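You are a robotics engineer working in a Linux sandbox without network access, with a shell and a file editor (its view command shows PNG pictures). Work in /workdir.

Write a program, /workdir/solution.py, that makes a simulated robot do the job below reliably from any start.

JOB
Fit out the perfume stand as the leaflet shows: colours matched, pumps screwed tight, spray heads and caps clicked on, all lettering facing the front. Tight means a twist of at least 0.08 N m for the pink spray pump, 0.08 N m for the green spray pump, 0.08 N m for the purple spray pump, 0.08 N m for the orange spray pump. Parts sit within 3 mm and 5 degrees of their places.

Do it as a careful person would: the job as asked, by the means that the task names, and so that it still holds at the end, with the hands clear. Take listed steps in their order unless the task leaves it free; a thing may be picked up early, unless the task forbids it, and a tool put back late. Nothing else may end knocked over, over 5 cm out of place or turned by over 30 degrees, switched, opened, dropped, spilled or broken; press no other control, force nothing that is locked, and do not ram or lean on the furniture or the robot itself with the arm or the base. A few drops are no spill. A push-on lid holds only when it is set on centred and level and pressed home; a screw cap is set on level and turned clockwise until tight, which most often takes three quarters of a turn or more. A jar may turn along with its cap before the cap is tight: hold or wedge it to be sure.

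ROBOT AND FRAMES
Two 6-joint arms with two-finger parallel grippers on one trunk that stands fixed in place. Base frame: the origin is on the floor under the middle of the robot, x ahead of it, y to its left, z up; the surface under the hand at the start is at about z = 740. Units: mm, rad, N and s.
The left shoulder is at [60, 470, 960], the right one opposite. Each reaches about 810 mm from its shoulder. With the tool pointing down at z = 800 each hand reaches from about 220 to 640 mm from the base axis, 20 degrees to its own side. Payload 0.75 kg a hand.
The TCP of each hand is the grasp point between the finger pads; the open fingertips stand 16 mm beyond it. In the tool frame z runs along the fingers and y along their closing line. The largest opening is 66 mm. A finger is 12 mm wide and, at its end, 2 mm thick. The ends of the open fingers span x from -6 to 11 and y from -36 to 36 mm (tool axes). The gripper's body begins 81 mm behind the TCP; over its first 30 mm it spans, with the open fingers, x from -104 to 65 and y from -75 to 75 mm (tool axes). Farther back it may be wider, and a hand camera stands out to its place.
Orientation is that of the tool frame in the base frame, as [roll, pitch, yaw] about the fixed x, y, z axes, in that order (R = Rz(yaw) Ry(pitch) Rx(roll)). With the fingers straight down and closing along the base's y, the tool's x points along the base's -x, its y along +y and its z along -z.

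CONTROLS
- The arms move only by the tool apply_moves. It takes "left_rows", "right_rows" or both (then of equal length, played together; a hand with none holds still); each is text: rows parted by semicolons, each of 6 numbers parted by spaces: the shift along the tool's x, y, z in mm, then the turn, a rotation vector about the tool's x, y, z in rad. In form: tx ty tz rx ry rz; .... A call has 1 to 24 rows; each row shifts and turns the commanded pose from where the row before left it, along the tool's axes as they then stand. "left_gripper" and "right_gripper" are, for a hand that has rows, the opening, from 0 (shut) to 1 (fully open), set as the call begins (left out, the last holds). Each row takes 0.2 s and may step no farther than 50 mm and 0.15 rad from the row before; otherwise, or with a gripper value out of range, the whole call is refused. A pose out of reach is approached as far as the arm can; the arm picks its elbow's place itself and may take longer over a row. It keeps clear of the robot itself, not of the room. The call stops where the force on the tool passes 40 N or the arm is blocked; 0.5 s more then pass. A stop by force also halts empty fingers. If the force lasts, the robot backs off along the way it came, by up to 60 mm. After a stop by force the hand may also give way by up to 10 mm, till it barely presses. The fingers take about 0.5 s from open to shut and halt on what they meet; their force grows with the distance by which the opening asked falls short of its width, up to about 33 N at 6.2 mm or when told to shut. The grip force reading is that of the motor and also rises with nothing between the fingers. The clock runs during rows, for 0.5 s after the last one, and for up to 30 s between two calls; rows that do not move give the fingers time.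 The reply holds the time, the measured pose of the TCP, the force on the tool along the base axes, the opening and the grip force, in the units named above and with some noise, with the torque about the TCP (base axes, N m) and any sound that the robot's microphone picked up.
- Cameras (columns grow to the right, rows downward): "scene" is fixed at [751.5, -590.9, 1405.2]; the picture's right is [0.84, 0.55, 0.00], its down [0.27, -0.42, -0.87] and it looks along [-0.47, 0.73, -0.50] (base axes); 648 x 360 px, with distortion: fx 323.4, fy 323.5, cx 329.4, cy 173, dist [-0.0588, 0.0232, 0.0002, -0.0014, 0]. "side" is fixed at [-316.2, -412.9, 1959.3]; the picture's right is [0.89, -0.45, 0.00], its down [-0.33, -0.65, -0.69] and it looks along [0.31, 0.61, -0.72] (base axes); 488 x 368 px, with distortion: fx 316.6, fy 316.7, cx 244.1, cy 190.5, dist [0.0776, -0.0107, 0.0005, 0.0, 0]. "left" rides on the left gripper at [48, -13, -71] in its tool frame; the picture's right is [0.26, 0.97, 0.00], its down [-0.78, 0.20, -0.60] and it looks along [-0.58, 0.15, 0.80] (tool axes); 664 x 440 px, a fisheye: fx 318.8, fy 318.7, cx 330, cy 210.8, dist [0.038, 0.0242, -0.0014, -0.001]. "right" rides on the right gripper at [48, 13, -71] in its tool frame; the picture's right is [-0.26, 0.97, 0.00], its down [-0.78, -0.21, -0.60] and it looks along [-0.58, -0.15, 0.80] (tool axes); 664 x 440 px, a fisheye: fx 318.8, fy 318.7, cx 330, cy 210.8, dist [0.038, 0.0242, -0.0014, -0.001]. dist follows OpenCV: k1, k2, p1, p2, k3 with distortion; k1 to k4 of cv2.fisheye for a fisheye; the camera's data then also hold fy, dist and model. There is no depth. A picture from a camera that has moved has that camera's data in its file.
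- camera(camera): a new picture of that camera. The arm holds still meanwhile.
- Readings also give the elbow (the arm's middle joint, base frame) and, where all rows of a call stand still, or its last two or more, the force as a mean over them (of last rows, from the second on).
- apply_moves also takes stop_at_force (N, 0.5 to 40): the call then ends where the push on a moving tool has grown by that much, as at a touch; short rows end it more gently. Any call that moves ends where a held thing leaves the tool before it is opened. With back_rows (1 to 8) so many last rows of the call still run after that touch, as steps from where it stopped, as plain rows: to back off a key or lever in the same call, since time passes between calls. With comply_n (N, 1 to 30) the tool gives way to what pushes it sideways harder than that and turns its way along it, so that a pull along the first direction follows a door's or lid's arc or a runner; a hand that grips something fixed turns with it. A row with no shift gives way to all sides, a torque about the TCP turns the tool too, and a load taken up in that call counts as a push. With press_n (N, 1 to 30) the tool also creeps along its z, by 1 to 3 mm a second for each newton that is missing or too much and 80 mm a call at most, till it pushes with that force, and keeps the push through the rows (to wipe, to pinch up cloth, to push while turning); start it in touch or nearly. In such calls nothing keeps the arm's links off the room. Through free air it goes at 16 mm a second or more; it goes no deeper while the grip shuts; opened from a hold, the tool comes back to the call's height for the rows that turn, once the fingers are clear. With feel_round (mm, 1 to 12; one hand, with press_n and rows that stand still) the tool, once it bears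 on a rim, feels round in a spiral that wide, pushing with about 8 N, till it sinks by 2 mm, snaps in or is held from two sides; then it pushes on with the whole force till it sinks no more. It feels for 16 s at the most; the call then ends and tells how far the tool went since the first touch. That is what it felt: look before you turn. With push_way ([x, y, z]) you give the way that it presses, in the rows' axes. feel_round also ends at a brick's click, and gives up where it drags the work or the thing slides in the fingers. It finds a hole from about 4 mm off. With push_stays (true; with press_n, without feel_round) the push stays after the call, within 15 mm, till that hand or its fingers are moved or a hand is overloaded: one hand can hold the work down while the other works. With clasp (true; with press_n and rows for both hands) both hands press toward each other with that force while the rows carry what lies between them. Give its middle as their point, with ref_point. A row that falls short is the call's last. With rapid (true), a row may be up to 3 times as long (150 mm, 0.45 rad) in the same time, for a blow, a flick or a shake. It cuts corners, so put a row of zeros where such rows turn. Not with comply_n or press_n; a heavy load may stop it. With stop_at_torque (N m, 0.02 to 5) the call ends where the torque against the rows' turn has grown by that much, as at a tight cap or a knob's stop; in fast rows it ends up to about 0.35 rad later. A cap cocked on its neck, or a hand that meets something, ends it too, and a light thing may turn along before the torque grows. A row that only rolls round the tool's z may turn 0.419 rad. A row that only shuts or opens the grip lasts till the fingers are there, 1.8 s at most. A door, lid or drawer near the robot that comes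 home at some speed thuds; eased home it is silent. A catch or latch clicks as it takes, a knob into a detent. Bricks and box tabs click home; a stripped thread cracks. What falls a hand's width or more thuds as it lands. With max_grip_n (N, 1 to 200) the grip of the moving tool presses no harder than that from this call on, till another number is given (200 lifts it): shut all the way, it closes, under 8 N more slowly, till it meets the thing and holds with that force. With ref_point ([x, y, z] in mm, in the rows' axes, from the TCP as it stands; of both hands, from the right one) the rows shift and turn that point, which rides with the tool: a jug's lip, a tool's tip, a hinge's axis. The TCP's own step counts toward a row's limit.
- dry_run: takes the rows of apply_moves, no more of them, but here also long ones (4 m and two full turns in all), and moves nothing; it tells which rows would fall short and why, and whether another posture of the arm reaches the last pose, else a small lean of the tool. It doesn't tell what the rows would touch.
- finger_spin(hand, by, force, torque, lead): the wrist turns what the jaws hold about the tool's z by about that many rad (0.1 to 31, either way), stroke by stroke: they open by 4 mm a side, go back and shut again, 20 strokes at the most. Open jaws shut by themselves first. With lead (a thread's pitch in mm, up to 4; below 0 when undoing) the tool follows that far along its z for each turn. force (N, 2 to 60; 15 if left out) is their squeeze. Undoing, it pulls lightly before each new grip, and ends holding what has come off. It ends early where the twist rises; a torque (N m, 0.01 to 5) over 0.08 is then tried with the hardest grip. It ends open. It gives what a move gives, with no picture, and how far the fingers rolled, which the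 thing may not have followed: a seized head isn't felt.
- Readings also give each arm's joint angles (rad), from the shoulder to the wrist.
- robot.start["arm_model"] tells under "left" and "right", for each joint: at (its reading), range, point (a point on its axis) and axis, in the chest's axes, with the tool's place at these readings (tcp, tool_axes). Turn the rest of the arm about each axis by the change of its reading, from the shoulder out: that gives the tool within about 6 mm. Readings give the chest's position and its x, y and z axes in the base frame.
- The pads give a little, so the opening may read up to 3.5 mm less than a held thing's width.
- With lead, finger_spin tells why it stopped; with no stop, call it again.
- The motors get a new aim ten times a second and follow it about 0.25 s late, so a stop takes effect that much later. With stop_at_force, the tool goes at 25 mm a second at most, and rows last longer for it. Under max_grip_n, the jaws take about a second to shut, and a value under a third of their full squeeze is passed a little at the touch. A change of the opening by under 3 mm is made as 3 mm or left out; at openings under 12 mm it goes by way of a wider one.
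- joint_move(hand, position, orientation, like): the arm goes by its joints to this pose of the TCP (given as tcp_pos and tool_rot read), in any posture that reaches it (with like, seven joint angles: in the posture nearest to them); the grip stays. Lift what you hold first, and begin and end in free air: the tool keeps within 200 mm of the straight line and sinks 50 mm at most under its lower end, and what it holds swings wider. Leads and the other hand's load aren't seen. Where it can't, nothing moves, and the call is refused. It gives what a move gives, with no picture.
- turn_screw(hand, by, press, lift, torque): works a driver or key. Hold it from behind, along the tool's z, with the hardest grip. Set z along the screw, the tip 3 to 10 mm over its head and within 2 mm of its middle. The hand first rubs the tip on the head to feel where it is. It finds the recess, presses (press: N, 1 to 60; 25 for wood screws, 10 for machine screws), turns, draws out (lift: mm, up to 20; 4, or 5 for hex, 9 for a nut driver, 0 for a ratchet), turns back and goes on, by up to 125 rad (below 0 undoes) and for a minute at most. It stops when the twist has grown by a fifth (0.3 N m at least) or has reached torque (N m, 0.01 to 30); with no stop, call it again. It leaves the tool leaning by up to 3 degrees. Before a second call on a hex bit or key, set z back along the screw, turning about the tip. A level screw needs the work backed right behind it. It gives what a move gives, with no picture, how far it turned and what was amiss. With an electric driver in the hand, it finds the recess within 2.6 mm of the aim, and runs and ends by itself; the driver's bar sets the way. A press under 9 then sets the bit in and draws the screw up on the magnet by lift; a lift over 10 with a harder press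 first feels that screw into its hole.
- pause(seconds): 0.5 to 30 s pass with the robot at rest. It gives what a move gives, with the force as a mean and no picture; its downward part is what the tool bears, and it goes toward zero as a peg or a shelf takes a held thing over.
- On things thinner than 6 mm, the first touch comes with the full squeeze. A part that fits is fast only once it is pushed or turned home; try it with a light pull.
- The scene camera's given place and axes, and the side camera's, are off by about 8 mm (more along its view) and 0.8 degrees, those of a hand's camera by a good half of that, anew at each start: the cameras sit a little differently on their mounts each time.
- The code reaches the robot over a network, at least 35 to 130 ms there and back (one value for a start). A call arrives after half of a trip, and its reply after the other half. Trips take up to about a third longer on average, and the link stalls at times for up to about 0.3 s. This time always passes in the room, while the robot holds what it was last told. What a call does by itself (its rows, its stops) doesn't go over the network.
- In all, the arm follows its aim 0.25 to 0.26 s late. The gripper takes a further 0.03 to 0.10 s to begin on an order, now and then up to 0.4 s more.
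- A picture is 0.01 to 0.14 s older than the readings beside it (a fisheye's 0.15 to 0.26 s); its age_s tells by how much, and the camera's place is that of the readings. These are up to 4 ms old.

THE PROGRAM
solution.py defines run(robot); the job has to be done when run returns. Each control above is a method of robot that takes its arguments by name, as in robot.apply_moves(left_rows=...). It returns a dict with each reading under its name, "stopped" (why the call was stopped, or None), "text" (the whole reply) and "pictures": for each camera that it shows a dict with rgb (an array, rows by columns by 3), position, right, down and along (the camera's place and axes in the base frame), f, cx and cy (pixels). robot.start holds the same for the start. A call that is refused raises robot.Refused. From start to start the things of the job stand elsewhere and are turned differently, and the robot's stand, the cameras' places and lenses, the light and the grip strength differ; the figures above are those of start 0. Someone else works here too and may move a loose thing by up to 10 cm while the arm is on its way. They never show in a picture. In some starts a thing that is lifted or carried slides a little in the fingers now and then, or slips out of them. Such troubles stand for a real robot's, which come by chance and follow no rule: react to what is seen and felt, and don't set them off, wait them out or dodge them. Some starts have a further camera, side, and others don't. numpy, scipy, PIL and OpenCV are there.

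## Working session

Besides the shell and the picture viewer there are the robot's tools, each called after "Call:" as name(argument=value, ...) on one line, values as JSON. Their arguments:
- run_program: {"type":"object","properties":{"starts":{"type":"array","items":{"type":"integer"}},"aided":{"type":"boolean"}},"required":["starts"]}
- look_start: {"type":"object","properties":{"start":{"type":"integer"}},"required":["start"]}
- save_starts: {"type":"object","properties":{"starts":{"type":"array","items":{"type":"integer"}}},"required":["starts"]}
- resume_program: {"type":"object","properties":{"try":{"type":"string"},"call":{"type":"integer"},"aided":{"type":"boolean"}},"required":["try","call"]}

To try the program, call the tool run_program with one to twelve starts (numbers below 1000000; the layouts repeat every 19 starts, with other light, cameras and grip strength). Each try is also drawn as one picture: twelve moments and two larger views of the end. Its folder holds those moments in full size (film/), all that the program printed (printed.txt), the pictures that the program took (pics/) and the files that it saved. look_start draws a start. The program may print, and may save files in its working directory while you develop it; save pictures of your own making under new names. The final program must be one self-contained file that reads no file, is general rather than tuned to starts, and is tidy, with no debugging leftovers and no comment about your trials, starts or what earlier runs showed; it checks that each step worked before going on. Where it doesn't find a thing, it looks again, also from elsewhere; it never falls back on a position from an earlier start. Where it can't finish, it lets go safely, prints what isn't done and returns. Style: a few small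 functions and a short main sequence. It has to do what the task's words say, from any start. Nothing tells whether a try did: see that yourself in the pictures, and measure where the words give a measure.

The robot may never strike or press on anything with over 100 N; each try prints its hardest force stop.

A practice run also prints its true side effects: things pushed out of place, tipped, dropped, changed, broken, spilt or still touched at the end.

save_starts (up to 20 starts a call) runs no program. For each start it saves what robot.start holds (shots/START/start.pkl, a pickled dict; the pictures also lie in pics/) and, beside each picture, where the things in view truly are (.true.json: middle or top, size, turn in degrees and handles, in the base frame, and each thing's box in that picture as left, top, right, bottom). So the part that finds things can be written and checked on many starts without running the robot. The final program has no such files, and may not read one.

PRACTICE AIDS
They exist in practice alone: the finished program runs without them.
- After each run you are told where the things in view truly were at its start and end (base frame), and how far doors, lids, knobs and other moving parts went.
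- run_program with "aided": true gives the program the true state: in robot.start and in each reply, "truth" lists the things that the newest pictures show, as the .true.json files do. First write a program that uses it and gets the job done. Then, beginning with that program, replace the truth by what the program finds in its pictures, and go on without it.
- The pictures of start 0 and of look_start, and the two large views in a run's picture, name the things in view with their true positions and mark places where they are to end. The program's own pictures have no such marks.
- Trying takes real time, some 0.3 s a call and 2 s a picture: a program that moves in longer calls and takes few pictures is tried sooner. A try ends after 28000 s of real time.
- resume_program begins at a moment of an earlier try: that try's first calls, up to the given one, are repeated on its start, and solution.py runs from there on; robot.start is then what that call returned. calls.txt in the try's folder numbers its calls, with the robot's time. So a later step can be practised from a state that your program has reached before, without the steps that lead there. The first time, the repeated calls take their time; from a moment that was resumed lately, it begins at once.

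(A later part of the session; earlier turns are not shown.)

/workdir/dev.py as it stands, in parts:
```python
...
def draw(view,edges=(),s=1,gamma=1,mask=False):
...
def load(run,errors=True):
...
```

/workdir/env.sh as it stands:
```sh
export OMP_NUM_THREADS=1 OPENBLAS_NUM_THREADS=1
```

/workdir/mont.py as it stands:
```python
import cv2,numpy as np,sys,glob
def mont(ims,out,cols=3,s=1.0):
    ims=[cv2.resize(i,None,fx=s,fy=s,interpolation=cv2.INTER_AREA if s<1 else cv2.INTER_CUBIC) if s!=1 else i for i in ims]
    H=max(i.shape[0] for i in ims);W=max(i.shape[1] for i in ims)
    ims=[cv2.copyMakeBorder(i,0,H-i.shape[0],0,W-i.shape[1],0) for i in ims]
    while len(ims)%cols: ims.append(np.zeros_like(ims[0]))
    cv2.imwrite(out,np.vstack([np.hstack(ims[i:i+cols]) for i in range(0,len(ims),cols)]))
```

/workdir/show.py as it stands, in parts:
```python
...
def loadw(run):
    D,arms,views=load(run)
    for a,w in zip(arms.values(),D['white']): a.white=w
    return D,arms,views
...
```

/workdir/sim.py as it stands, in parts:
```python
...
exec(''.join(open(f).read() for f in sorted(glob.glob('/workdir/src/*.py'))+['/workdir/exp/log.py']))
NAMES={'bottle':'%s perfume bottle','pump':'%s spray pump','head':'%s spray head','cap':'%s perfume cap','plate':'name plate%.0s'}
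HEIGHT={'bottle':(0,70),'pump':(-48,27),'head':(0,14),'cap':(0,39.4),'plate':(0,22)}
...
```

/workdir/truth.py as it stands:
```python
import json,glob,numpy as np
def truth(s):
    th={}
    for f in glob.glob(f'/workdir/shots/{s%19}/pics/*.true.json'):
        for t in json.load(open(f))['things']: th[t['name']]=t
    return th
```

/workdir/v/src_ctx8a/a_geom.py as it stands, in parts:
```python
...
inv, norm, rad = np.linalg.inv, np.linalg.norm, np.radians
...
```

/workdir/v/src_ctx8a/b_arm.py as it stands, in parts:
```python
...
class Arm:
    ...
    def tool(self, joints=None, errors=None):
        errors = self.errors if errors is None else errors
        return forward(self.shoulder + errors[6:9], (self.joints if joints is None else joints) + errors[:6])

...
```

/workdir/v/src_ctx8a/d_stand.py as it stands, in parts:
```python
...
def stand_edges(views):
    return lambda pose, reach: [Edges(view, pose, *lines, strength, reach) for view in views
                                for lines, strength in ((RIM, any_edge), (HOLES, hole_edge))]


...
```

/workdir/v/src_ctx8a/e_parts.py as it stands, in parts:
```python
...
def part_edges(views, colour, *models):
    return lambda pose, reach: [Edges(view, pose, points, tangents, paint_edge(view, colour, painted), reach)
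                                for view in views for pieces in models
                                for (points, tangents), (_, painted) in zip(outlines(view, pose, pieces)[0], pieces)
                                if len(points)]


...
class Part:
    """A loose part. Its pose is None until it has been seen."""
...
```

```bash
cd /workdir && for r in 66 67; do echo == $r; grep -E " (TRANSFER|SCREW|TROUBLE|stroke|push|grip|END)" runs/020_start$r/trace.txt | grep -v "grip \(31\|18\|12\|11\|25\|26\)" | cut -c1-130 | cut -d' ' -f2,4- | sed 's/ (.*) / /'; done
```

```text
== 66
t135 TRANSFER pink bottle left lean [10.07 10.  ] True [494.75 143.71 750.  ]
t196 push 3 1.42 0
t200 TRANSFER green bottle left lean [5.07 5.  ] True [487.34  87.61 747.81]
t232 push 3 0.82 0
t240 TRANSFER purple bottle left lean [20.56 20.  ] False [310.45  25.2  755.9 ]
t266 push 2 1.25 0
t274 TRANSFER purple bottle right lean [39.92 50.  ] False [305.  40. 740.]
t306 push 2 -0.90 0
t317 TRANSFER purple bottle left lean [15.36 15.  ] True [479.54  30.24 748.78]
t350 push 3 0.70 0
t358 TRANSFER orange bottle left lean [29.91 30.  ] True [471.88 -25.93 749.33]
t401 push 3 0.33 0
t404 TRANSFER pink pump right lean [0.06 0.5 ] False [280.79  -7.29 752.46]
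t427 grip 1.70 14.60
t441 push 2 -2.56 0
t445 TRANSFER pink pump left lean [24.8 25.5] False [347.71 210.79 752.46]
t474 push 2 -0.57 0
t478 TRANSFER pink pump left lean [40.71 60.  ] True [494.68 143.61 812.81]
t521 push 2 -0.03 0
t525 SCREW pink pump left 0
t552 stroke 303.67 0.04 18.20 [-0.72  0.56 -4.36] 
t568 stroke 571.51 0.06 18.50 [ 2.17  2.61 -2.73] 
t580 stroke 617.35 0.29 18.50 [ 0.02  3.64 -2.54] 
t583 TRANSFER green pump right lean [40. 40.] True [487.07  87.33 812.32]
t601 grip 22.10 22.80
t601 TROUBLE the fingers did not close well on the green pump 
t604 TRANSFER green pump right lean [40. 40.] True [487.07  87.33 812.32]
t615 grip 22.10 23.00
t615 TROUBLE the fingers did not close well on the green pump 
t619 TRANSFER purple pump right lean [30.01 30.  ] True [479.34  30.85 812.32]
t650 push 2 -0.35 0
t654 SCREW purple pump left 5
t675 TROUBLE the left hand did not get to its place 
t679 SCREW purple pump left 5
t702 stroke 303.67 0.03 18.50 [ 0.46 -0.53  3.12] 
t710 TROUBLE the left hand did not get to its place 
t714 TRANSFER orange pump right lean [15.01 15.  ] True [471.94 -26.33 812.42]
t764 push 2 -0.88 0
t767 SCREW orange pump right 5
t788 stroke 303.67 0.05 18.80 [ 0.61 -0.23 -2.34] 
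t804 stroke 571.51 0.20 18.50 [-1.21 -0.74 -2.6 ] 
t808 TRANSFER green pump right lean [40.01 40.  ] True [486.63  87.02 812.74]
t822 grip 22.10 23.30
t822 TROUBLE the fingers did not close well on the green pump 
t826 TRANSFER green pump right lean [40.01 40.  ] True [486.63  87.02 812.74]
t856 push 2 -0.07 0
t860 SCREW green pump left 0
t888 stroke 303.67 0.03 18.50 [-0.02 -0.05 -3.22] 
t900 grip 22.40 23.10
t900 TROUBLE the fingers did not close well on the green pump 
t904 SCREW purple pump left 5
t926 stroke 571.51 0.24 18.50 [-1.6  -0.34 -3.26] 
t929 SCREW green pump left 0
t950 stroke 571.51 0.19 18.50 [-0.74 -0.66 -4.76] 
t953 TRANSFER pink head right lean [0. 0.] False [285.   0. 740.]
t980 push 2 -1.10 0
t984 TRANSFER pink head left lean [0.33 0.11] True [494.9  143.34 829.53]
t1015 push 9 -1.37 1
t1019 TRANSFER green head left lean [30.01 30.04] True [486.58  87.82 827.99]
t1051 push 9 0.28 2
t1059 TRANSFER purple head right lean [30.   29.99] True [478.97  31.61 828.03]
t1100 push 9 0.94 1
t1107 TRANSFER orange head right lean [15.   15.02] True [470.27 -25.57 827.69]
t1138 push 9 -0.61 2
t1142 TRANSFER pink cap right lean [0.02 0.  ] False [285.   0. 740.]
t1164 push 2 -1.04 2
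t1168 TRANSFER pink cap left lean [0.53 0.14] True [494.45 144.24 810.96]
t1180 TROUBLE the pink cap is not where it was 
t1210 TRANSFER pink cap left lean [0.05 0.14] True [494.45 144.24 810.96]
t1245 push 9 -2.54 3
t1249 TRANSFER green cap right lean [40.01 39.92] True [487.18  86.59 810.79]
t1268 grip 24.90 17.80
t1285 push 9 -0.74 3
t1289 TRANSFER purple cap right lean [30.02 29.96] True [478.63  29.87 811.47]
t1301 TROUBLE the right hand did not get to its place 
t1305 TRANSFER purple cap right lean [30.   29.96] True [478.63  29.87 811.47]
t1334 push 9 -0.43 4
t1338 TRANSFER orange cap right lean [14.99 15.03] True [472.04 -25.21 809.69]
t1372 TROUBLE the right hand did not get to its place 
t1382 push 2 0.67 4
t1386 TRANSFER orange cap right lean [15.29 15.06] True [471.97 -25.35 810.04]
t1412 push 9 -1.56 5
t1416 TROUBLE the gold plate cannot be carried to its place 
t1447 TROUBLE the gold plate cannot be carried to its place 
t1472 TROUBLE the gold plate cannot be carried to its place 
t1496 TROUBLE the gold plate cannot be carried to its place 
t1521 TROUBLE the gold plate cannot be carried to its place 
t1546 TROUBLE the gold plate cannot be carried to its place 
t1571 TROUBLE the gold plate cannot be carried to its place 
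t1596 TROUBLE the gold plate cannot be carried to its place 
t1602 END cpu 75.95 (gold plate)
== 67
t134 TRANSFER pink bottle left lean [0.08 0.  ] True [390.74  99.44 750.  ]
t165 push 3 0.03 0
t181 TRANSFER green bottle left lean [39.98 50.  ] False [355. 410. 740.]
t208 push 2 -1.09 0
t211 TRANSFER green bottle left lean [0.9 0. ] True [346.65  63.23 749.65]
t254 push 3 0.62 0
t258 TRANSFER purple bottle left lean [2.22 0.  ] False [329.8  424.55 755.9 ]
t279 push 2 -0.85 0
t283 TRANSFER purple bottle left lean [38.87 50.  ] False [430. 185. 740.]
t308 push 2 -1.34 0
t312 TRANSFER purple bottle left lean [0.84 0.  ] True [303.41  26.55 749.92]
t340 push 3 0.50 0
t350 TRANSFER orange bottle left lean [0.22 0.  ] True [259.71 -10.32 749.87]
t380 push 3 1.15 0
t384 TRANSFER pink pump right lean [30. 30.] True [390.65  99.72 812.72]
t423 push 2 0.36 0
t427 SCREW pink pump left 0
t455 stroke 303.67 0.10 18.50 [-0.9   1.09 -2.74] 
t470 stroke 571.51 0.05 18.50 [ 1.87  1.81 -2.36] 
t483 stroke 617.35 0.00 14.50 [-3.17 -4.42  0.66] 
t494 stroke 663.19 -0.06 17.20 [-3.47 -3.47 -1.26] 
t505 stroke 709.02 0.07 16.50 [-2.75 -3.83 -1.09] 
t515 stroke 754.86 0.00 17.50 [-2.04 -3.32 -0.3 ] 
t526 stroke 800.70 -0.04 17.00 [-3.06 -3.57 -0.27] 
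t529 SCREW pink pump left 0
t547 stroke 846.53 0.28 18.50 [ 0.59  1.47 -0.14] 
t550 TRANSFER green pump right lean [15.03 15.  ] True [347.    63.25 812.28]
t587 push 2 -1.09 0
t591 SCREW green pump left 0
t618 stroke 303.67 0.07 18.20 [-0.36  0.75 -3.96] 
t634 stroke 571.51 0.20 18.20 [ 3.64  1.43 -1.81] 
t637 TRANSFER purple pump right lean [23.63 25.5 ] False [ 470.79 -312.71  752.46]
t679 push 2 -0.61 0
t683 TRANSFER purple pump right lean [40.48 60.  ] True [303.16  26.68 812.8 ]
t726 push 2 -1.97 0
t730 SCREW purple pump right 0
t756 stroke 303.67 0.07 18.20 [ 0.02 -0.32 -3.64] 
t772 stroke 571.51 0.12 18.50 [-0.76  0.33 -2.58] 
t785 stroke 617.35 0.00 18.00 [ 3.32 -0.4  -0.4 ] 
t796 stroke 663.19 0.26 18.50 [-2.14  0.54 -0.46] 
t799 TRANSFER orange pump right lean [0.01 0.  ] True [260.   -10.05 812.6 ]
t836 push 2 -1.57 0
t840 SCREW orange pump right 0
t859 stroke 303.67 0.02 18.80 [-1.4   0.4  -2.51] 
t876 stroke 571.51 0.25 18.50 [-1.14  1.43 -2.39] 
t878 TRANSFER pink head right lean [30.   29.98] True [390.88 100.24 829.8 ]
t913 TROUBLE the right hand did not get to its place 
t935 push 2 1.43 0
t939 TRANSFER pink head left lean [14.44 14.89] True [391.2   99.67 829.95]
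t973 push 9 -1.75 1
t980 TROUBLE the pink head is not in its seat 
t1043 TRANSFER green head right lean [14.99 14.86] True [347.72  62.97 828.68]
t1075 push 9 -1.04 1
t1080 TRANSFER purple head right lean [0.01 0.06] True [303.47  25.38 828.45]
t1111 push 9 -0.34 2
t1114 TRANSFER orange head right lean [0.   0.07] True [259.99 -11.46 828.44]
t1144 push 9 -0.42 3
t1212 TROUBLE the pink head is not to be seen 
t1279 TROUBLE the pink head is not to be seen 
t1346 TROUBLE the pink head is not to be seen 
t1417 TROUBLE the pink head is not to be seen 
t1489 TROUBLE the pink head is not to be seen 
t1558 TROUBLE the pink head is not to be seen 
t1564 TRANSFER green cap right lean [15.   14.85] True [346.8   62.64 811.42]
t1624 push 9 -1.10 4
t1628 TRANSFER purple cap right lean [0.01 0.08] True [303.71  26.15 811.06]
t1676 push 9 -1.11 5
t1680 TRANSFER orange cap right lean [0.02 0.08] True [260.54 -10.48 810.3 ]
t1737 push 9 -0.56 6
t1741 TROUBLE the gold plate cannot be carried to its place 
t1773 TROUBLE the gold plate cannot be carried to its place 
t1800 END cpu 85.91 (pink head pink cap gold plate)
```

```bash
cd /workdir && awk '{c=substr($1,2)+0} c>=1057 && c<=1163' runs/020_start57/trace.txt | grep -E " (lead|glide|push|TROUBLE)" | cut -c1-120; cat dev.py
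```

```text
c1063 t1681 v292 lead [ 0.75 -1.82 17.27]
c1064 t1682 v292 glide [ -4.17   5.48 -10.86] [ 0.74 -0.45 -0.3 ]
c1065 t1683 v292 glide [-2.32 -0.06 -7.68] [ 0.31  0.62 -0.14]
c1075 t1699 v295 lead [ 0.25 -1.42 17.03]
c1076 t1700 v295 glide [ 0.21  0.86 -9.01] [-0.18 -1.12 -0.49]
c1077 t1702 v295 glide [-0.75  1.83 -7.45] [ 0.49 -0.23  0.65]
c1078 t1703 v295 glide [-1.78 -1.4  -9.61] [ 1.91 -1.66  6.94]
c1087 t1712 v298 lead [ 0.47 -2.3  18.36]
c1088 t1713 v298 glide [  1.51   3.26 -10.33] [-0.21 -0.16 -0.4 ]
c1089 t1714 v298 glide [-0.72  0.86 -7.56] [ 0.5  -0.24  0.5 ]
c1090 t1716 v298 glide [-1.68 -1.31 -9.46] [ 1.34 -1.03  6.55]
c1099 t1725 v301 lead [ 2.07 -2.68 18.2 ]
c1100 t1726 v301 glide [ -5.61   5.64 -14.12] [ 0.47 -0.72  0.85]
c1101 t1728 v301 glide [-1.44  1.44 -8.79] [ 0.1  -0.09 -0.16]
c1102 t1729 v301 glide [-1.77 -1.43 -8.81] [ 2.39 -2.23  7.84]
c1111 t1738 v304 lead [ 1.3  -4.12 17.14]
c1112 t1740 v304 glide [ -3.23   8.64 -13.07] [-0.32 -0.2  -0.66]
c1113 t1740 v304 glide [-0.6  0.9 -7.3] [0.04 0.19 0.5 ]
c1114 t1742 v304 glide [-1.79 -1.42 -9.46] [ 1.52 -1.08  6.62]
c1123 t1751 v307 lead [ 1.2  -3.13 18.84]
c1124 t1752 v307 glide [  0.77   4.09 -10.78] [ 1.32 -0.56 -0.3 ]
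c1125 t1754 v307 glide [-3.74 -0.21 -7.62] [0.31 0.4  0.57]
c1126 t1755 v307 glide [-0.29  0.07 -9.55] [ 2.06 -2.4   7.8 ]
c1135 t1764 v310 lead [ 1.46 -2.27 18.48]
c1136 t1766 v310 glide [ -0.16   2.57 -10.43] [-0.45 -0.35 -0.22]
c1137 t1767 v310 glide [-0.48  1.06 -7.74] [-0.48 -0.56  0.58]
c1138 t1768 v310 glide [-1.77 -1.41 -9.55] [ 1.99 -1.57  7.7 ]
c1140 t1771 v310 TROUBLE the gold plate does not go into its seat 
c1148 t1784 v312 lead [ 1.95 -1.61 18.34]
c1149 t1785 v312 glide [ -5.76   5.07 -12.01] [-0.06  1.62  0.27]
c1150 t1786 v312 glide [-1.37 -1.93 -8.3 ] [0.63 0.03 0.35]
c1151 t1787 v312 glide [-0.32 -0.08 -9.38] [ 0.23 -0.87  3.83]
c1151 t1787 v312 TROUBLE the gold plate does not go into its rest 
c1156 t1792 v313 lead [ 2.44 -1.54 17.31]
c1157 t1793 v313 glide [ -6.6    4.29 -10.97] [0.67 0.27 0.49]
c1158 t1794 v313 glide [-1.8   0.1  -8.49] [-0.33  0.4  -0.14]
c1159 t1796 v313 glide [-0.3  -0.08 -8.89] [-0.36  0.03  0.28]
c1160 t1797 v313 push 3 -1.49 (-1.30 1.70 5.40) 2
import pickle,glob,json,os,sys,time
from mont import mont
from truth import truth
import traceback
DBG=[]
def note(*a): pass
exec(''.join(open(f).read() for f in sorted(glob.glob('/workdir/src/*.py'))))
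np.set_printoptions(precision=2, suppress=True, linewidth=200)
class FakeRobot:
    def __init__(s,start): s.start=start
def startof(s): return pickle.load(open(f'/workdir/shots/{s}/start.pkl','rb'))
def draw(view,edges=(),s=1,gamma=1,mask=False):
    im=(255*(view.image[...,::-1]/255).clip(0,1)**gamma).astype('u1')
    im=cv2.resize(im,None,fx=s,fy=s,interpolation=cv2.INTER_CUBIC)
    if mask:
        c,_=cv2.findContours(cv2.resize(view.free,None,fx=s,fy=s).astype('u1'),cv2.RETR_LIST,cv2.CHAIN_APPROX_NONE);cv2.drawContours(im,c,-1,(255,255,0),1)
    for e in edges:
        if e.view is not view: continue
        for u,hit,fr in zip(e.found-e.offsets[:,None]*e.normals,e.hits(),e.free):
            cv2.circle(im,tuple(np.round((u+.5)*s-.5).astype(int)),1,(0,255,0) if hit else (0,0,255) if fr else (255,0,0),-1)
    return im
def load(run,errors=True):
    D=pickle.load(open(glob.glob(f'/workdir/runs/{run}/dev.pkl')[0],'rb'))
    arms={h:Arm(FakeRobot(D['start']),h) for h in ('left','right')};views=[]
    if errors and 'errors' in D:
        for a,e in zip(arms.values(),D['errors']): a.errors=e
    for i,v in enumerate(D['views']):
        a=arms[v['side']];a.joints,a.opening=v['joints'],v['opening']
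        w=View(a,{**v['picture'],'rgb':cv2.imdecode(v['picture']['rgb'],1)});w.tag=v['tag'];w.index=i;w.truth=v['truth'];views.append(w)
    return D,arms,views
def crop(v,p,mm=55,size=300,im=None,s=1):
    u=v.project(np.array(p,float));r=mm*320/norm(np.array(p)-v.eye[:3,3])
    up=v.project(np.array(p,float)+Z)-u;a=np.arctan2(up[0],-up[1]);k=size/2/r/s;u=(u+.5)*s-.5
    R=k*np.array([[np.cos(a),np.sin(a)],[-np.sin(a),np.cos(a)]])
    return cv2.warpAffine(v.image[...,::-1].clip(0,255).astype('u1') if im is None else im,np.c_[R,size/2-R@u],(size,size),flags=cv2.INTER_CUBIC)
HEIGHT={'bottle':(0,70),'pump':(-48,27),'head':(0,14),'cap':(0,39),'plate':(0,22)}
def true_pose(t):
    k=t['name'].split()[-1];lo,hi=HEIGHT[k]
    return frame(rad(t['yaw'])*Z,t['centre'])@shift(z=-(lo+hi)/2)
def prep(run):
    D,arms,views=load(run)
    for a in arms.values(): a.white=white_of([v for v in views if v.arm is a and v.tag=='survey'],D['stand'])
    return D,arms,views
```

```bash
cd /workdir && . ./env.sh && timeout 100 python show.py 020_start57:pink_head:50:122,123,124,125 020_start57:gold_plate:170:293,294,295,296 
```

```text
(no output)
```

View /workdir/v/show.png

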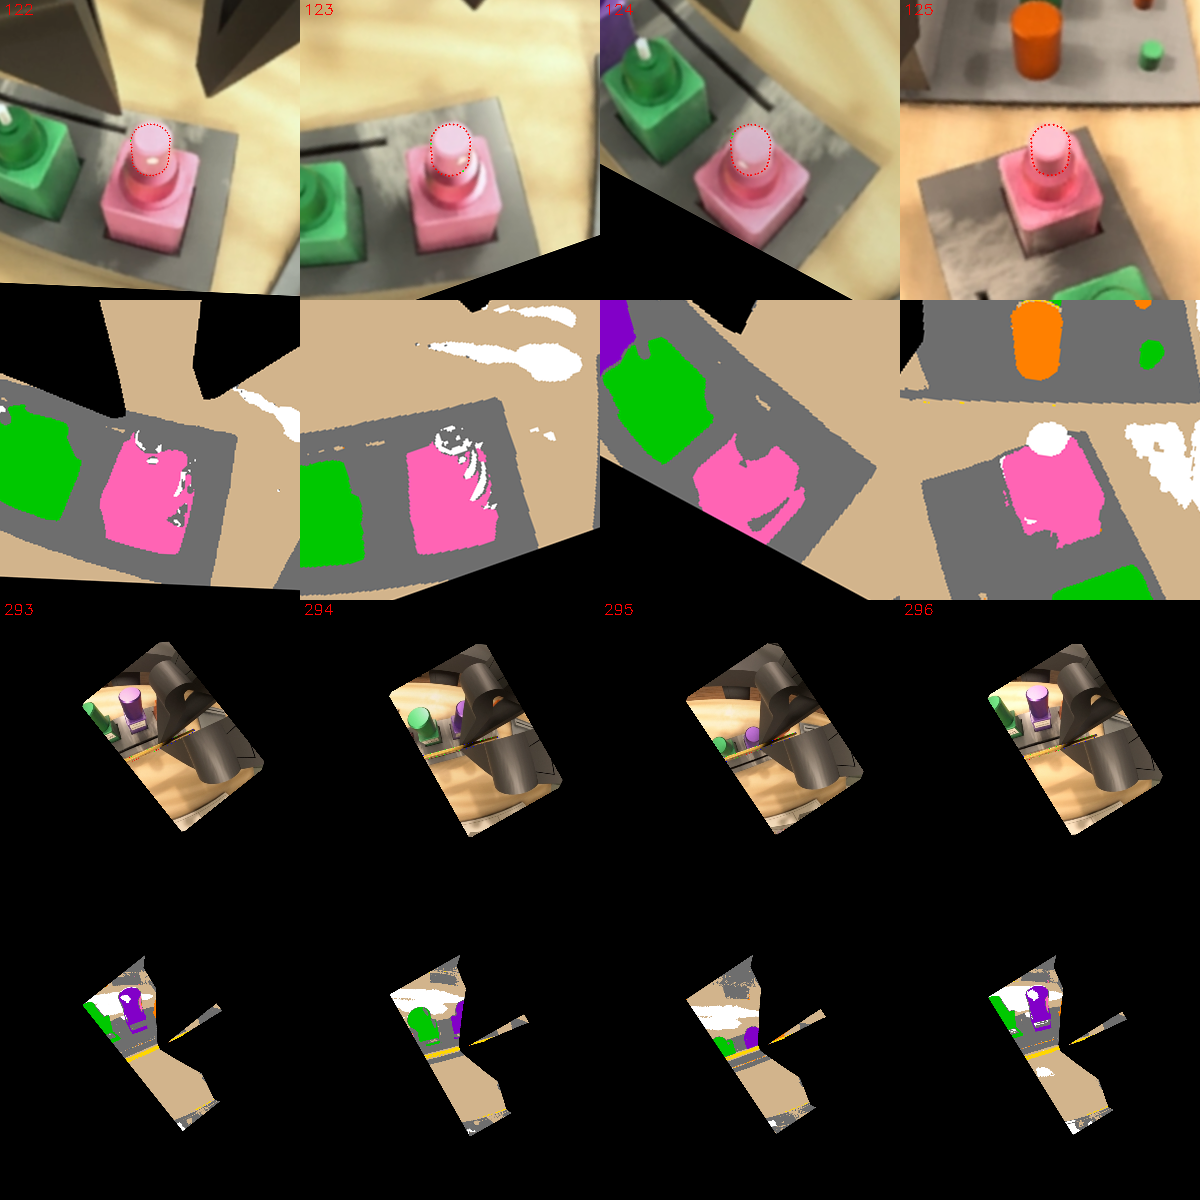

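```bash
cd /workdir && . ./env.sh && ls v | grep -i leaf; cat > t45.py <<'E'
from show import *
D,arms,views=loadw('020_start57')
ims=[]
for i in (293,294):
    v=views[i];d=D['views'][i];p=Part('plate','gold');P=v.arm.tool(v.joints)@d['hold']
    e=part_edges([v],'gold',p.pieces)(P,2)+stand_edges([v])(d['stand'],2)
    ims.append(draw(v,e,2,0.7,True)[::-1,::-1])
    print(inv(d['stand'])@P, inv(d['stand'])@v.arm.tool(v.joints))
cv2.imwrite('v/a.png',np.vstack(ims))
E
timeout 100 python t45.py
```

```text
[[  1.    -0.    -0.01  29.53]
 [  0.     1.    -0.01 -55.4 ]
 [  0.01   0.01   1.    41.5 ]
 [  0.     0.     0.     1.  ]] [[ -0.97  -0.    -0.24  52.91]
 [ -0.     1.     0.01 -55.61]
 [  0.24   0.01  -0.97  68.92]
 [  0.     0.     0.     1.  ]]
[[  1.    -0.     0.01  -1.52]
 [  0.     1.     0.01 -31.98]
 [ -0.01  -0.01   1.    52.53]
 [  0.     0.     0.     1.  ]] [[ -0.96  -0.01  -0.27  22.45]
 [ -0.     1.    -0.03 -31.68]
 [  0.27  -0.03  -0.96  80.38]
 [  0.     0.     0.     1.  ]]
```

View /workdir/v/a.png

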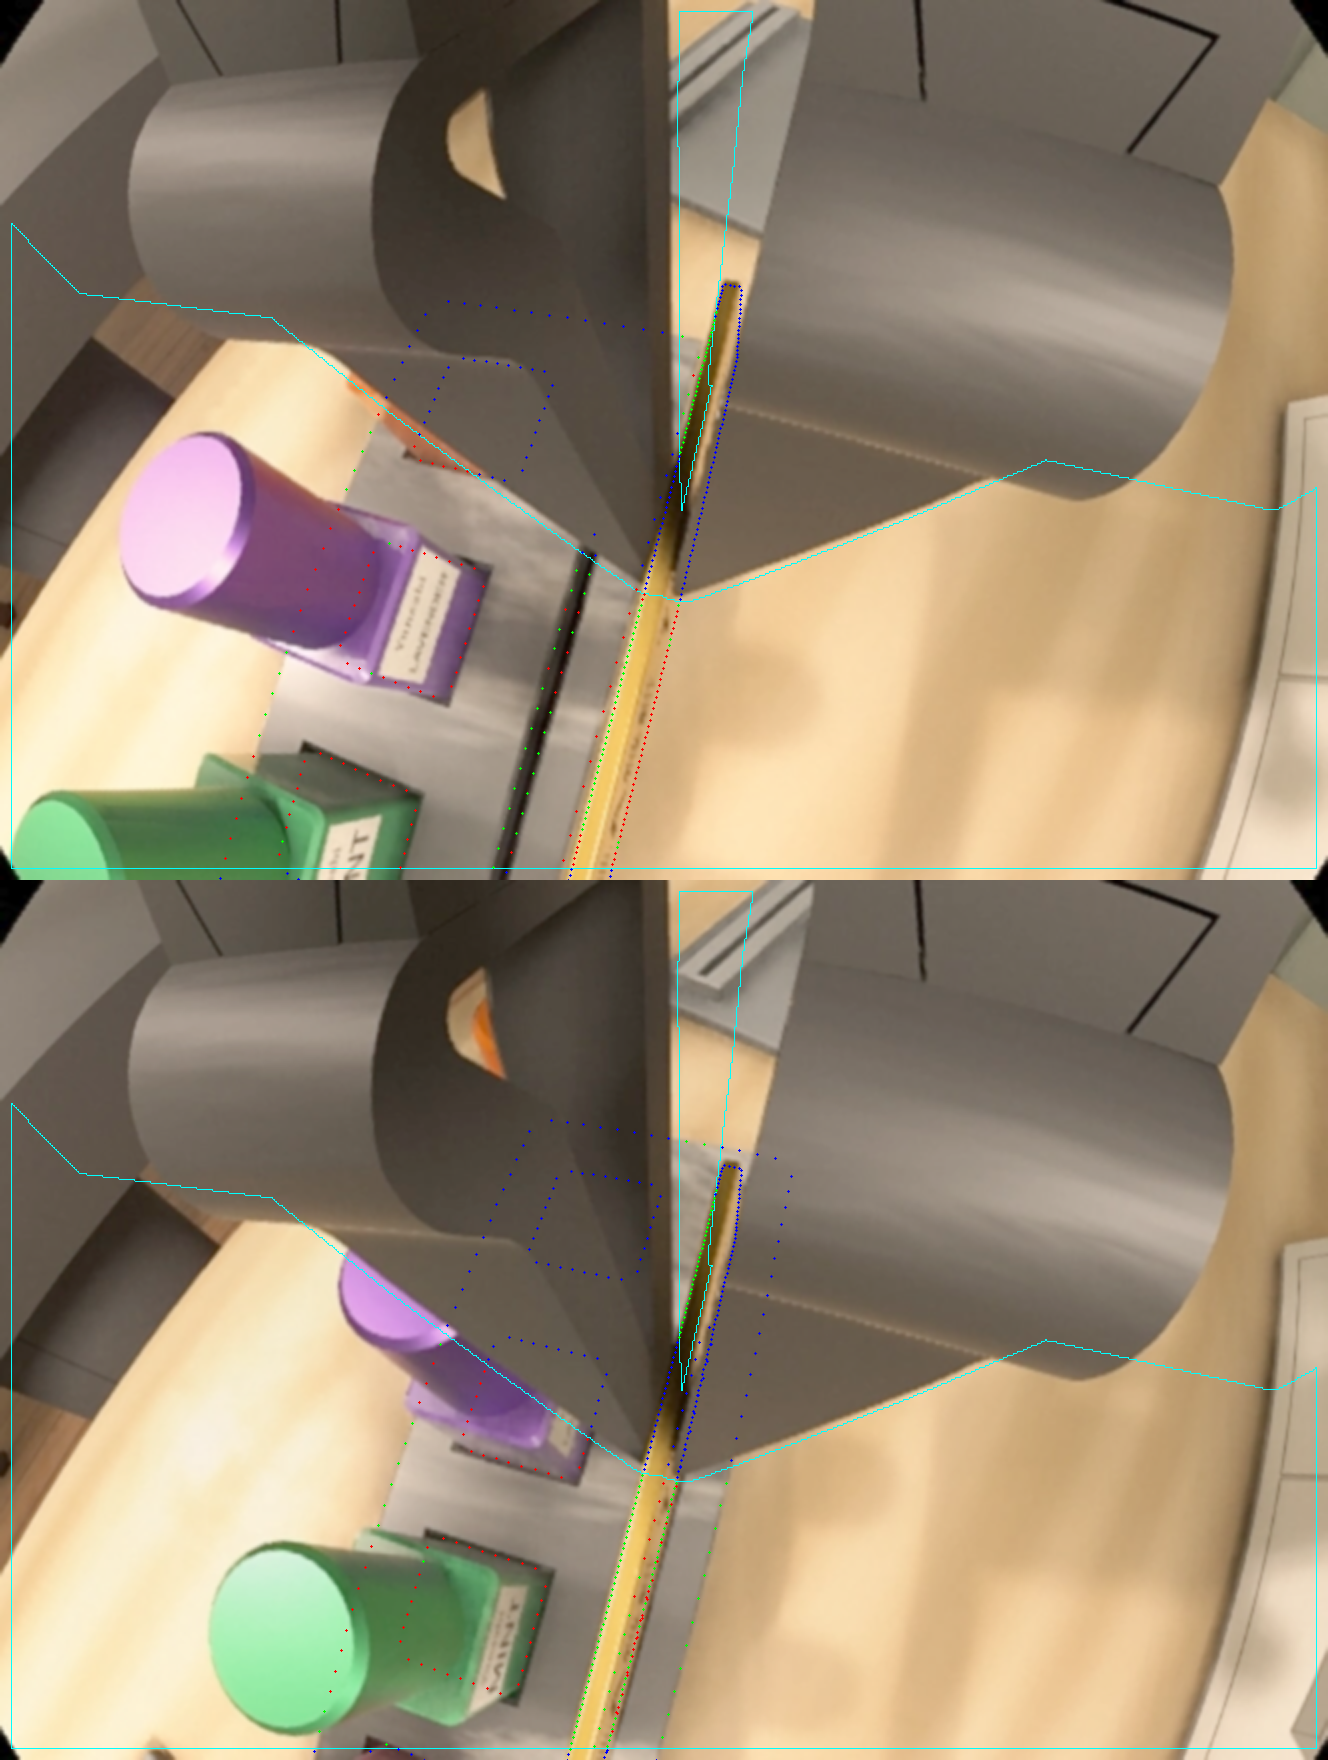

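```bash
cd /workdir && . ./env.sh && for r in 57 59 66 67; do grep -B4 "did not get" runs/020_start$r/trace.txt | head -$([ $r = 59 ] && echo 5 || echo 40) | cut -c1-110; done; cat > t46.py <<'E'
from dev import *
for r in (57,59,66,67):
    D=pickle.load(open(f'runs/020_start{r}/dev.pkl','rb'))
    log=[x for x in D['log'] if x[0]!='DBG']
    for i,x in enumerate(log):
        if x[3][0]=='SCREW':
            name=x[3][1].split()[0]+' spray pump'
            nxt=next(y for y in log[i+1:] if y[3][0] in('SCREW','TRANSFER'))
            a=D['views'][x[2]+1]['truth'].get(name);b=D['views'][min(nxt[2],len(D['views'])-1)]['truth'].get(name);c=D['views'][-1]['truth'].get(name)
            st=[(round(y[3][1]),y[3][2]) for y in log[i:log.index(nxt)] if y[3][0]=='stroke']
            print(r,name,a['centre'],a['yaw'],'->',b['centre'],b['yaw'],c['yaw'],'turn',(a['yaw']-b['yaw'])%360+360,st)
E
timeout 100 python t46.py
```

```text
c456 t727 v103 stack orange bottle [0.19 0.5  0.31] 0.76 0.76 111
c458 t729 v104 hold orange pump [-0.09 -0.    0.06] [ 0.03 -0.16  0.01] [0.75] 163 18.70
c459 t730 v104 lead [ 0.05  2.93 17.36]
c460 t731 v104 glide [ 2.23 -4.65 -4.37] [0.07 2.45 5.02]
c460 t731 v104 TROUBLE the right hand did not get to its place 
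c340 t514 v86 stack green pump [-0.47  1.66 -0.01] 0.48 0.42 59
c342 t520 v86 lead [ 0.48  0.98 17.64]
c343 t521 v86 glide [-1.07 -4.04 -9.57] [ 0.64 -2.22 -1.44]
c344 t522 v86 glide [0.93 4.08 3.42] [ 1.2  -2.21  5.76]
c344 t522 v86 TROUBLE the left hand did not get to its place 
c428 t666 v101 stack purple pump [ 0.23  1.48 -0.1 ] 0.50 0.78 63
c430 t672 v101 lead [ 2.76 -0.6  18.83]
c431 t674 v101 glide [-3.83 -1.63 -8.  ] [1.53 0.85 1.86]
c432 t675 v101 glide [-1.86 -0.52 -7.3 ] [-1.66  1.71 -6.94]
c432 t675 v101 TROUBLE the left hand did not get to its place 
--
c445 t697 v103 grip 18.80 23.00
c446 t702 v103 stroke 303.67 0.03 18.50 [ 0.46 -0.53  3.12] 
c450 t709 v103 lead [ 0.86 -4.14 16.21]
c451 t710 v103 glide [0.11 3.18 2.79] [-0.32  2.88 -5.23]
c451 t710 v103 TROUBLE the left hand did not get to its place 
--
c845 t1289 v184 TRANSFER purple cap right lean [30.02 29.96] True [478.63  29.87 811.47]
c850 t1298 v186 locate purple cap [-2.62 -3.    0.65] [ 0.02  0.02 -3.5 ] 1.95
c852 t1300 v186 lead [-1.33 -1.64 16.85]
c853 t1301 v186 glide [ 4.55  4.44 -5.99] [4.39 3.85 2.8 ]
c853 t1301 v186 TROUBLE the right hand did not get to its place 
--
c912 t1368 v199 stack orange head [-0.03 -0.08  0.18] 0.67 0.92 36
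c914 t1370 v200 hold orange cap [-0.25 -0.07  0.17] [-0.02  0.22 -0.02] [0.98] 92 25.20
c915 t1371 v200 lead [ 0.95  3.28 16.43]
c916 t1372 v200 glide [ 1.61 -4.16 -6.47] [-2.61 -1.   -4.99]
c916 t1372 v200 TROUBLE the right hand did not get to its place 
c568 t909 v114 stack pink pump [ 0.35 -1.13  0.33] 0.67 0.91 35
c570 t911 v115 hold pink head [-0.01  0.03  0.11] [0.01 0.03 0.  ] [0.73] 11 12.00
c571 t912 v115 lead [ 2.67  1.97 18.12]
c572 t913 v115 glide [ -2.97  -2.48 -11.03] [1.12 3.64 6.23]
c572 t913 v115 TROUBLE the right hand did not get to its place 
57 pink spray pump [412.0, 9.0, 802.0] -83.0 -> [413.0, 9.0, 798.0] 96.0 98.0 turn 541.0 [(304, 0.02), (572, 0.23)]
57 purple spray pump [375.0, 116.0, 802.0] -40.0 -> [375.0, 116.0, 798.0] 136.0 138.0 turn 544.0 [(304, 0.1), (572, 0.18)]
57 green spray pump [394.0, 62.0, 802.0] -44.0 -> [394.0, 62.0, 798.0] 133.0 135.0 turn 543.0 [(304, 0.0), (572, 0.13), (617, 0.19)]
57 orange spray pump [356.0, 170.0, 802.0] 55.0 -> [356.0, 169.0, 798.0] -125.0 -124.0 turn 540.0 [(304, 0.04), (572, 0.21)]
59 pink spray pump [479.0, -32.0, 802.0] -78.0 -> [479.0, -32.0, 798.0] 101.0 101.0 turn 541.0 [(304, 0.06), (572, 0.21)]
59 green spray pump [484.0, 26.0, 802.0] -19.0 -> [484.0, 26.0, 802.0] -19.0 161.0 turn 360.0 []
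59 green spray pump [484.0, 26.0, 802.0] -19.0 -> [485.0, 25.0, 798.0] 161.0 161.0 turn 540.0 [(304, 0.05), (572, 0.23)]
59 orange spray pump [495.0, 139.0, 802.0] -5.0 -> [494.0, 138.0, 798.0] 174.0 174.0 turn 541.0 [(304, 0.02), (572, 0.28)]
66 pink spray pump [499.0, 138.0, 802.0] 127.0 -> [498.0, 139.0, 798.0] -54.0 -53.0 turn 541.0 [(304, 0.04), (572, 0.06), (617, 0.29)]
66 purple spray pump [481.0, 26.0, 802.0] -75.0 -> [481.0, 26.0, 802.0] -77.0 104.0 turn 362.0 []
66 purple spray pump [481.0, 26.0, 802.0] -77.0 -> [482.0, 25.0, 800.0] -28.0 104.0 turn 671.0 [(304, 0.03)]
66 orange spray pump [473.0, -30.0, 802.0] -71.0 -> [474.0, -31.0, 798.0] 109.0 110.0 turn 540.0 [(304, 0.05), (572, 0.2)]
66 green spray pump [490.0, 82.0, 802.0] -15.0 -> [490.0, 82.0, 800.0] 47.0 165.0 turn 658.0 [(304, 0.03)]
66 purple spray pump [482.0, 25.0, 800.0] -28.0 -> [482.0, 26.0, 798.0] 103.0 104.0 turn 589.0 [(572, 0.24)]
66 green spray pump [490.0, 82.0, 800.0] 47.0 -> [490.0, 82.0, 798.0] 163.0 165.0 turn 604.0 [(572, 0.19)]
67 pink spray pump [389.0, 101.0, 802.0] -41.0 -> [388.0, 102.0, 798.0] 140.0 139.0 turn 539.0 [(304, 0.1), (572, 0.05), (617, 0.0), (663, -0.06), (709, 0.07), (755, 0.0), (801, -0.04)]
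67 pink spray pump [388.0, 102.0, 798.0] 140.0 -> [388.0, 101.0, 798.0] 138.0 139.0 turn 362.0 [(847, 0.28)]
67 green spray pump [345.0, 64.0, 802.0] -64.0 -> [345.0, 65.0, 798.0] 115.0 116.0 turn 541.0 [(304, 0.07), (572, 0.2)]
67 purple spray pump [301.0, 27.0, 802.0] -162.0 -> [301.0, 28.0, 798.0] 17.0 19.0 turn 541.0 [(304, 0.07), (572, 0.12), (617, 0.0), (663, 0.26)]
67 orange spray pump [258.0, -10.0, 802.0] -49.0 -> [258.0, -9.0, 798.0] 129.0 131.0 turn 542.0 [(304, 0.02), (572, 0.25)]
```

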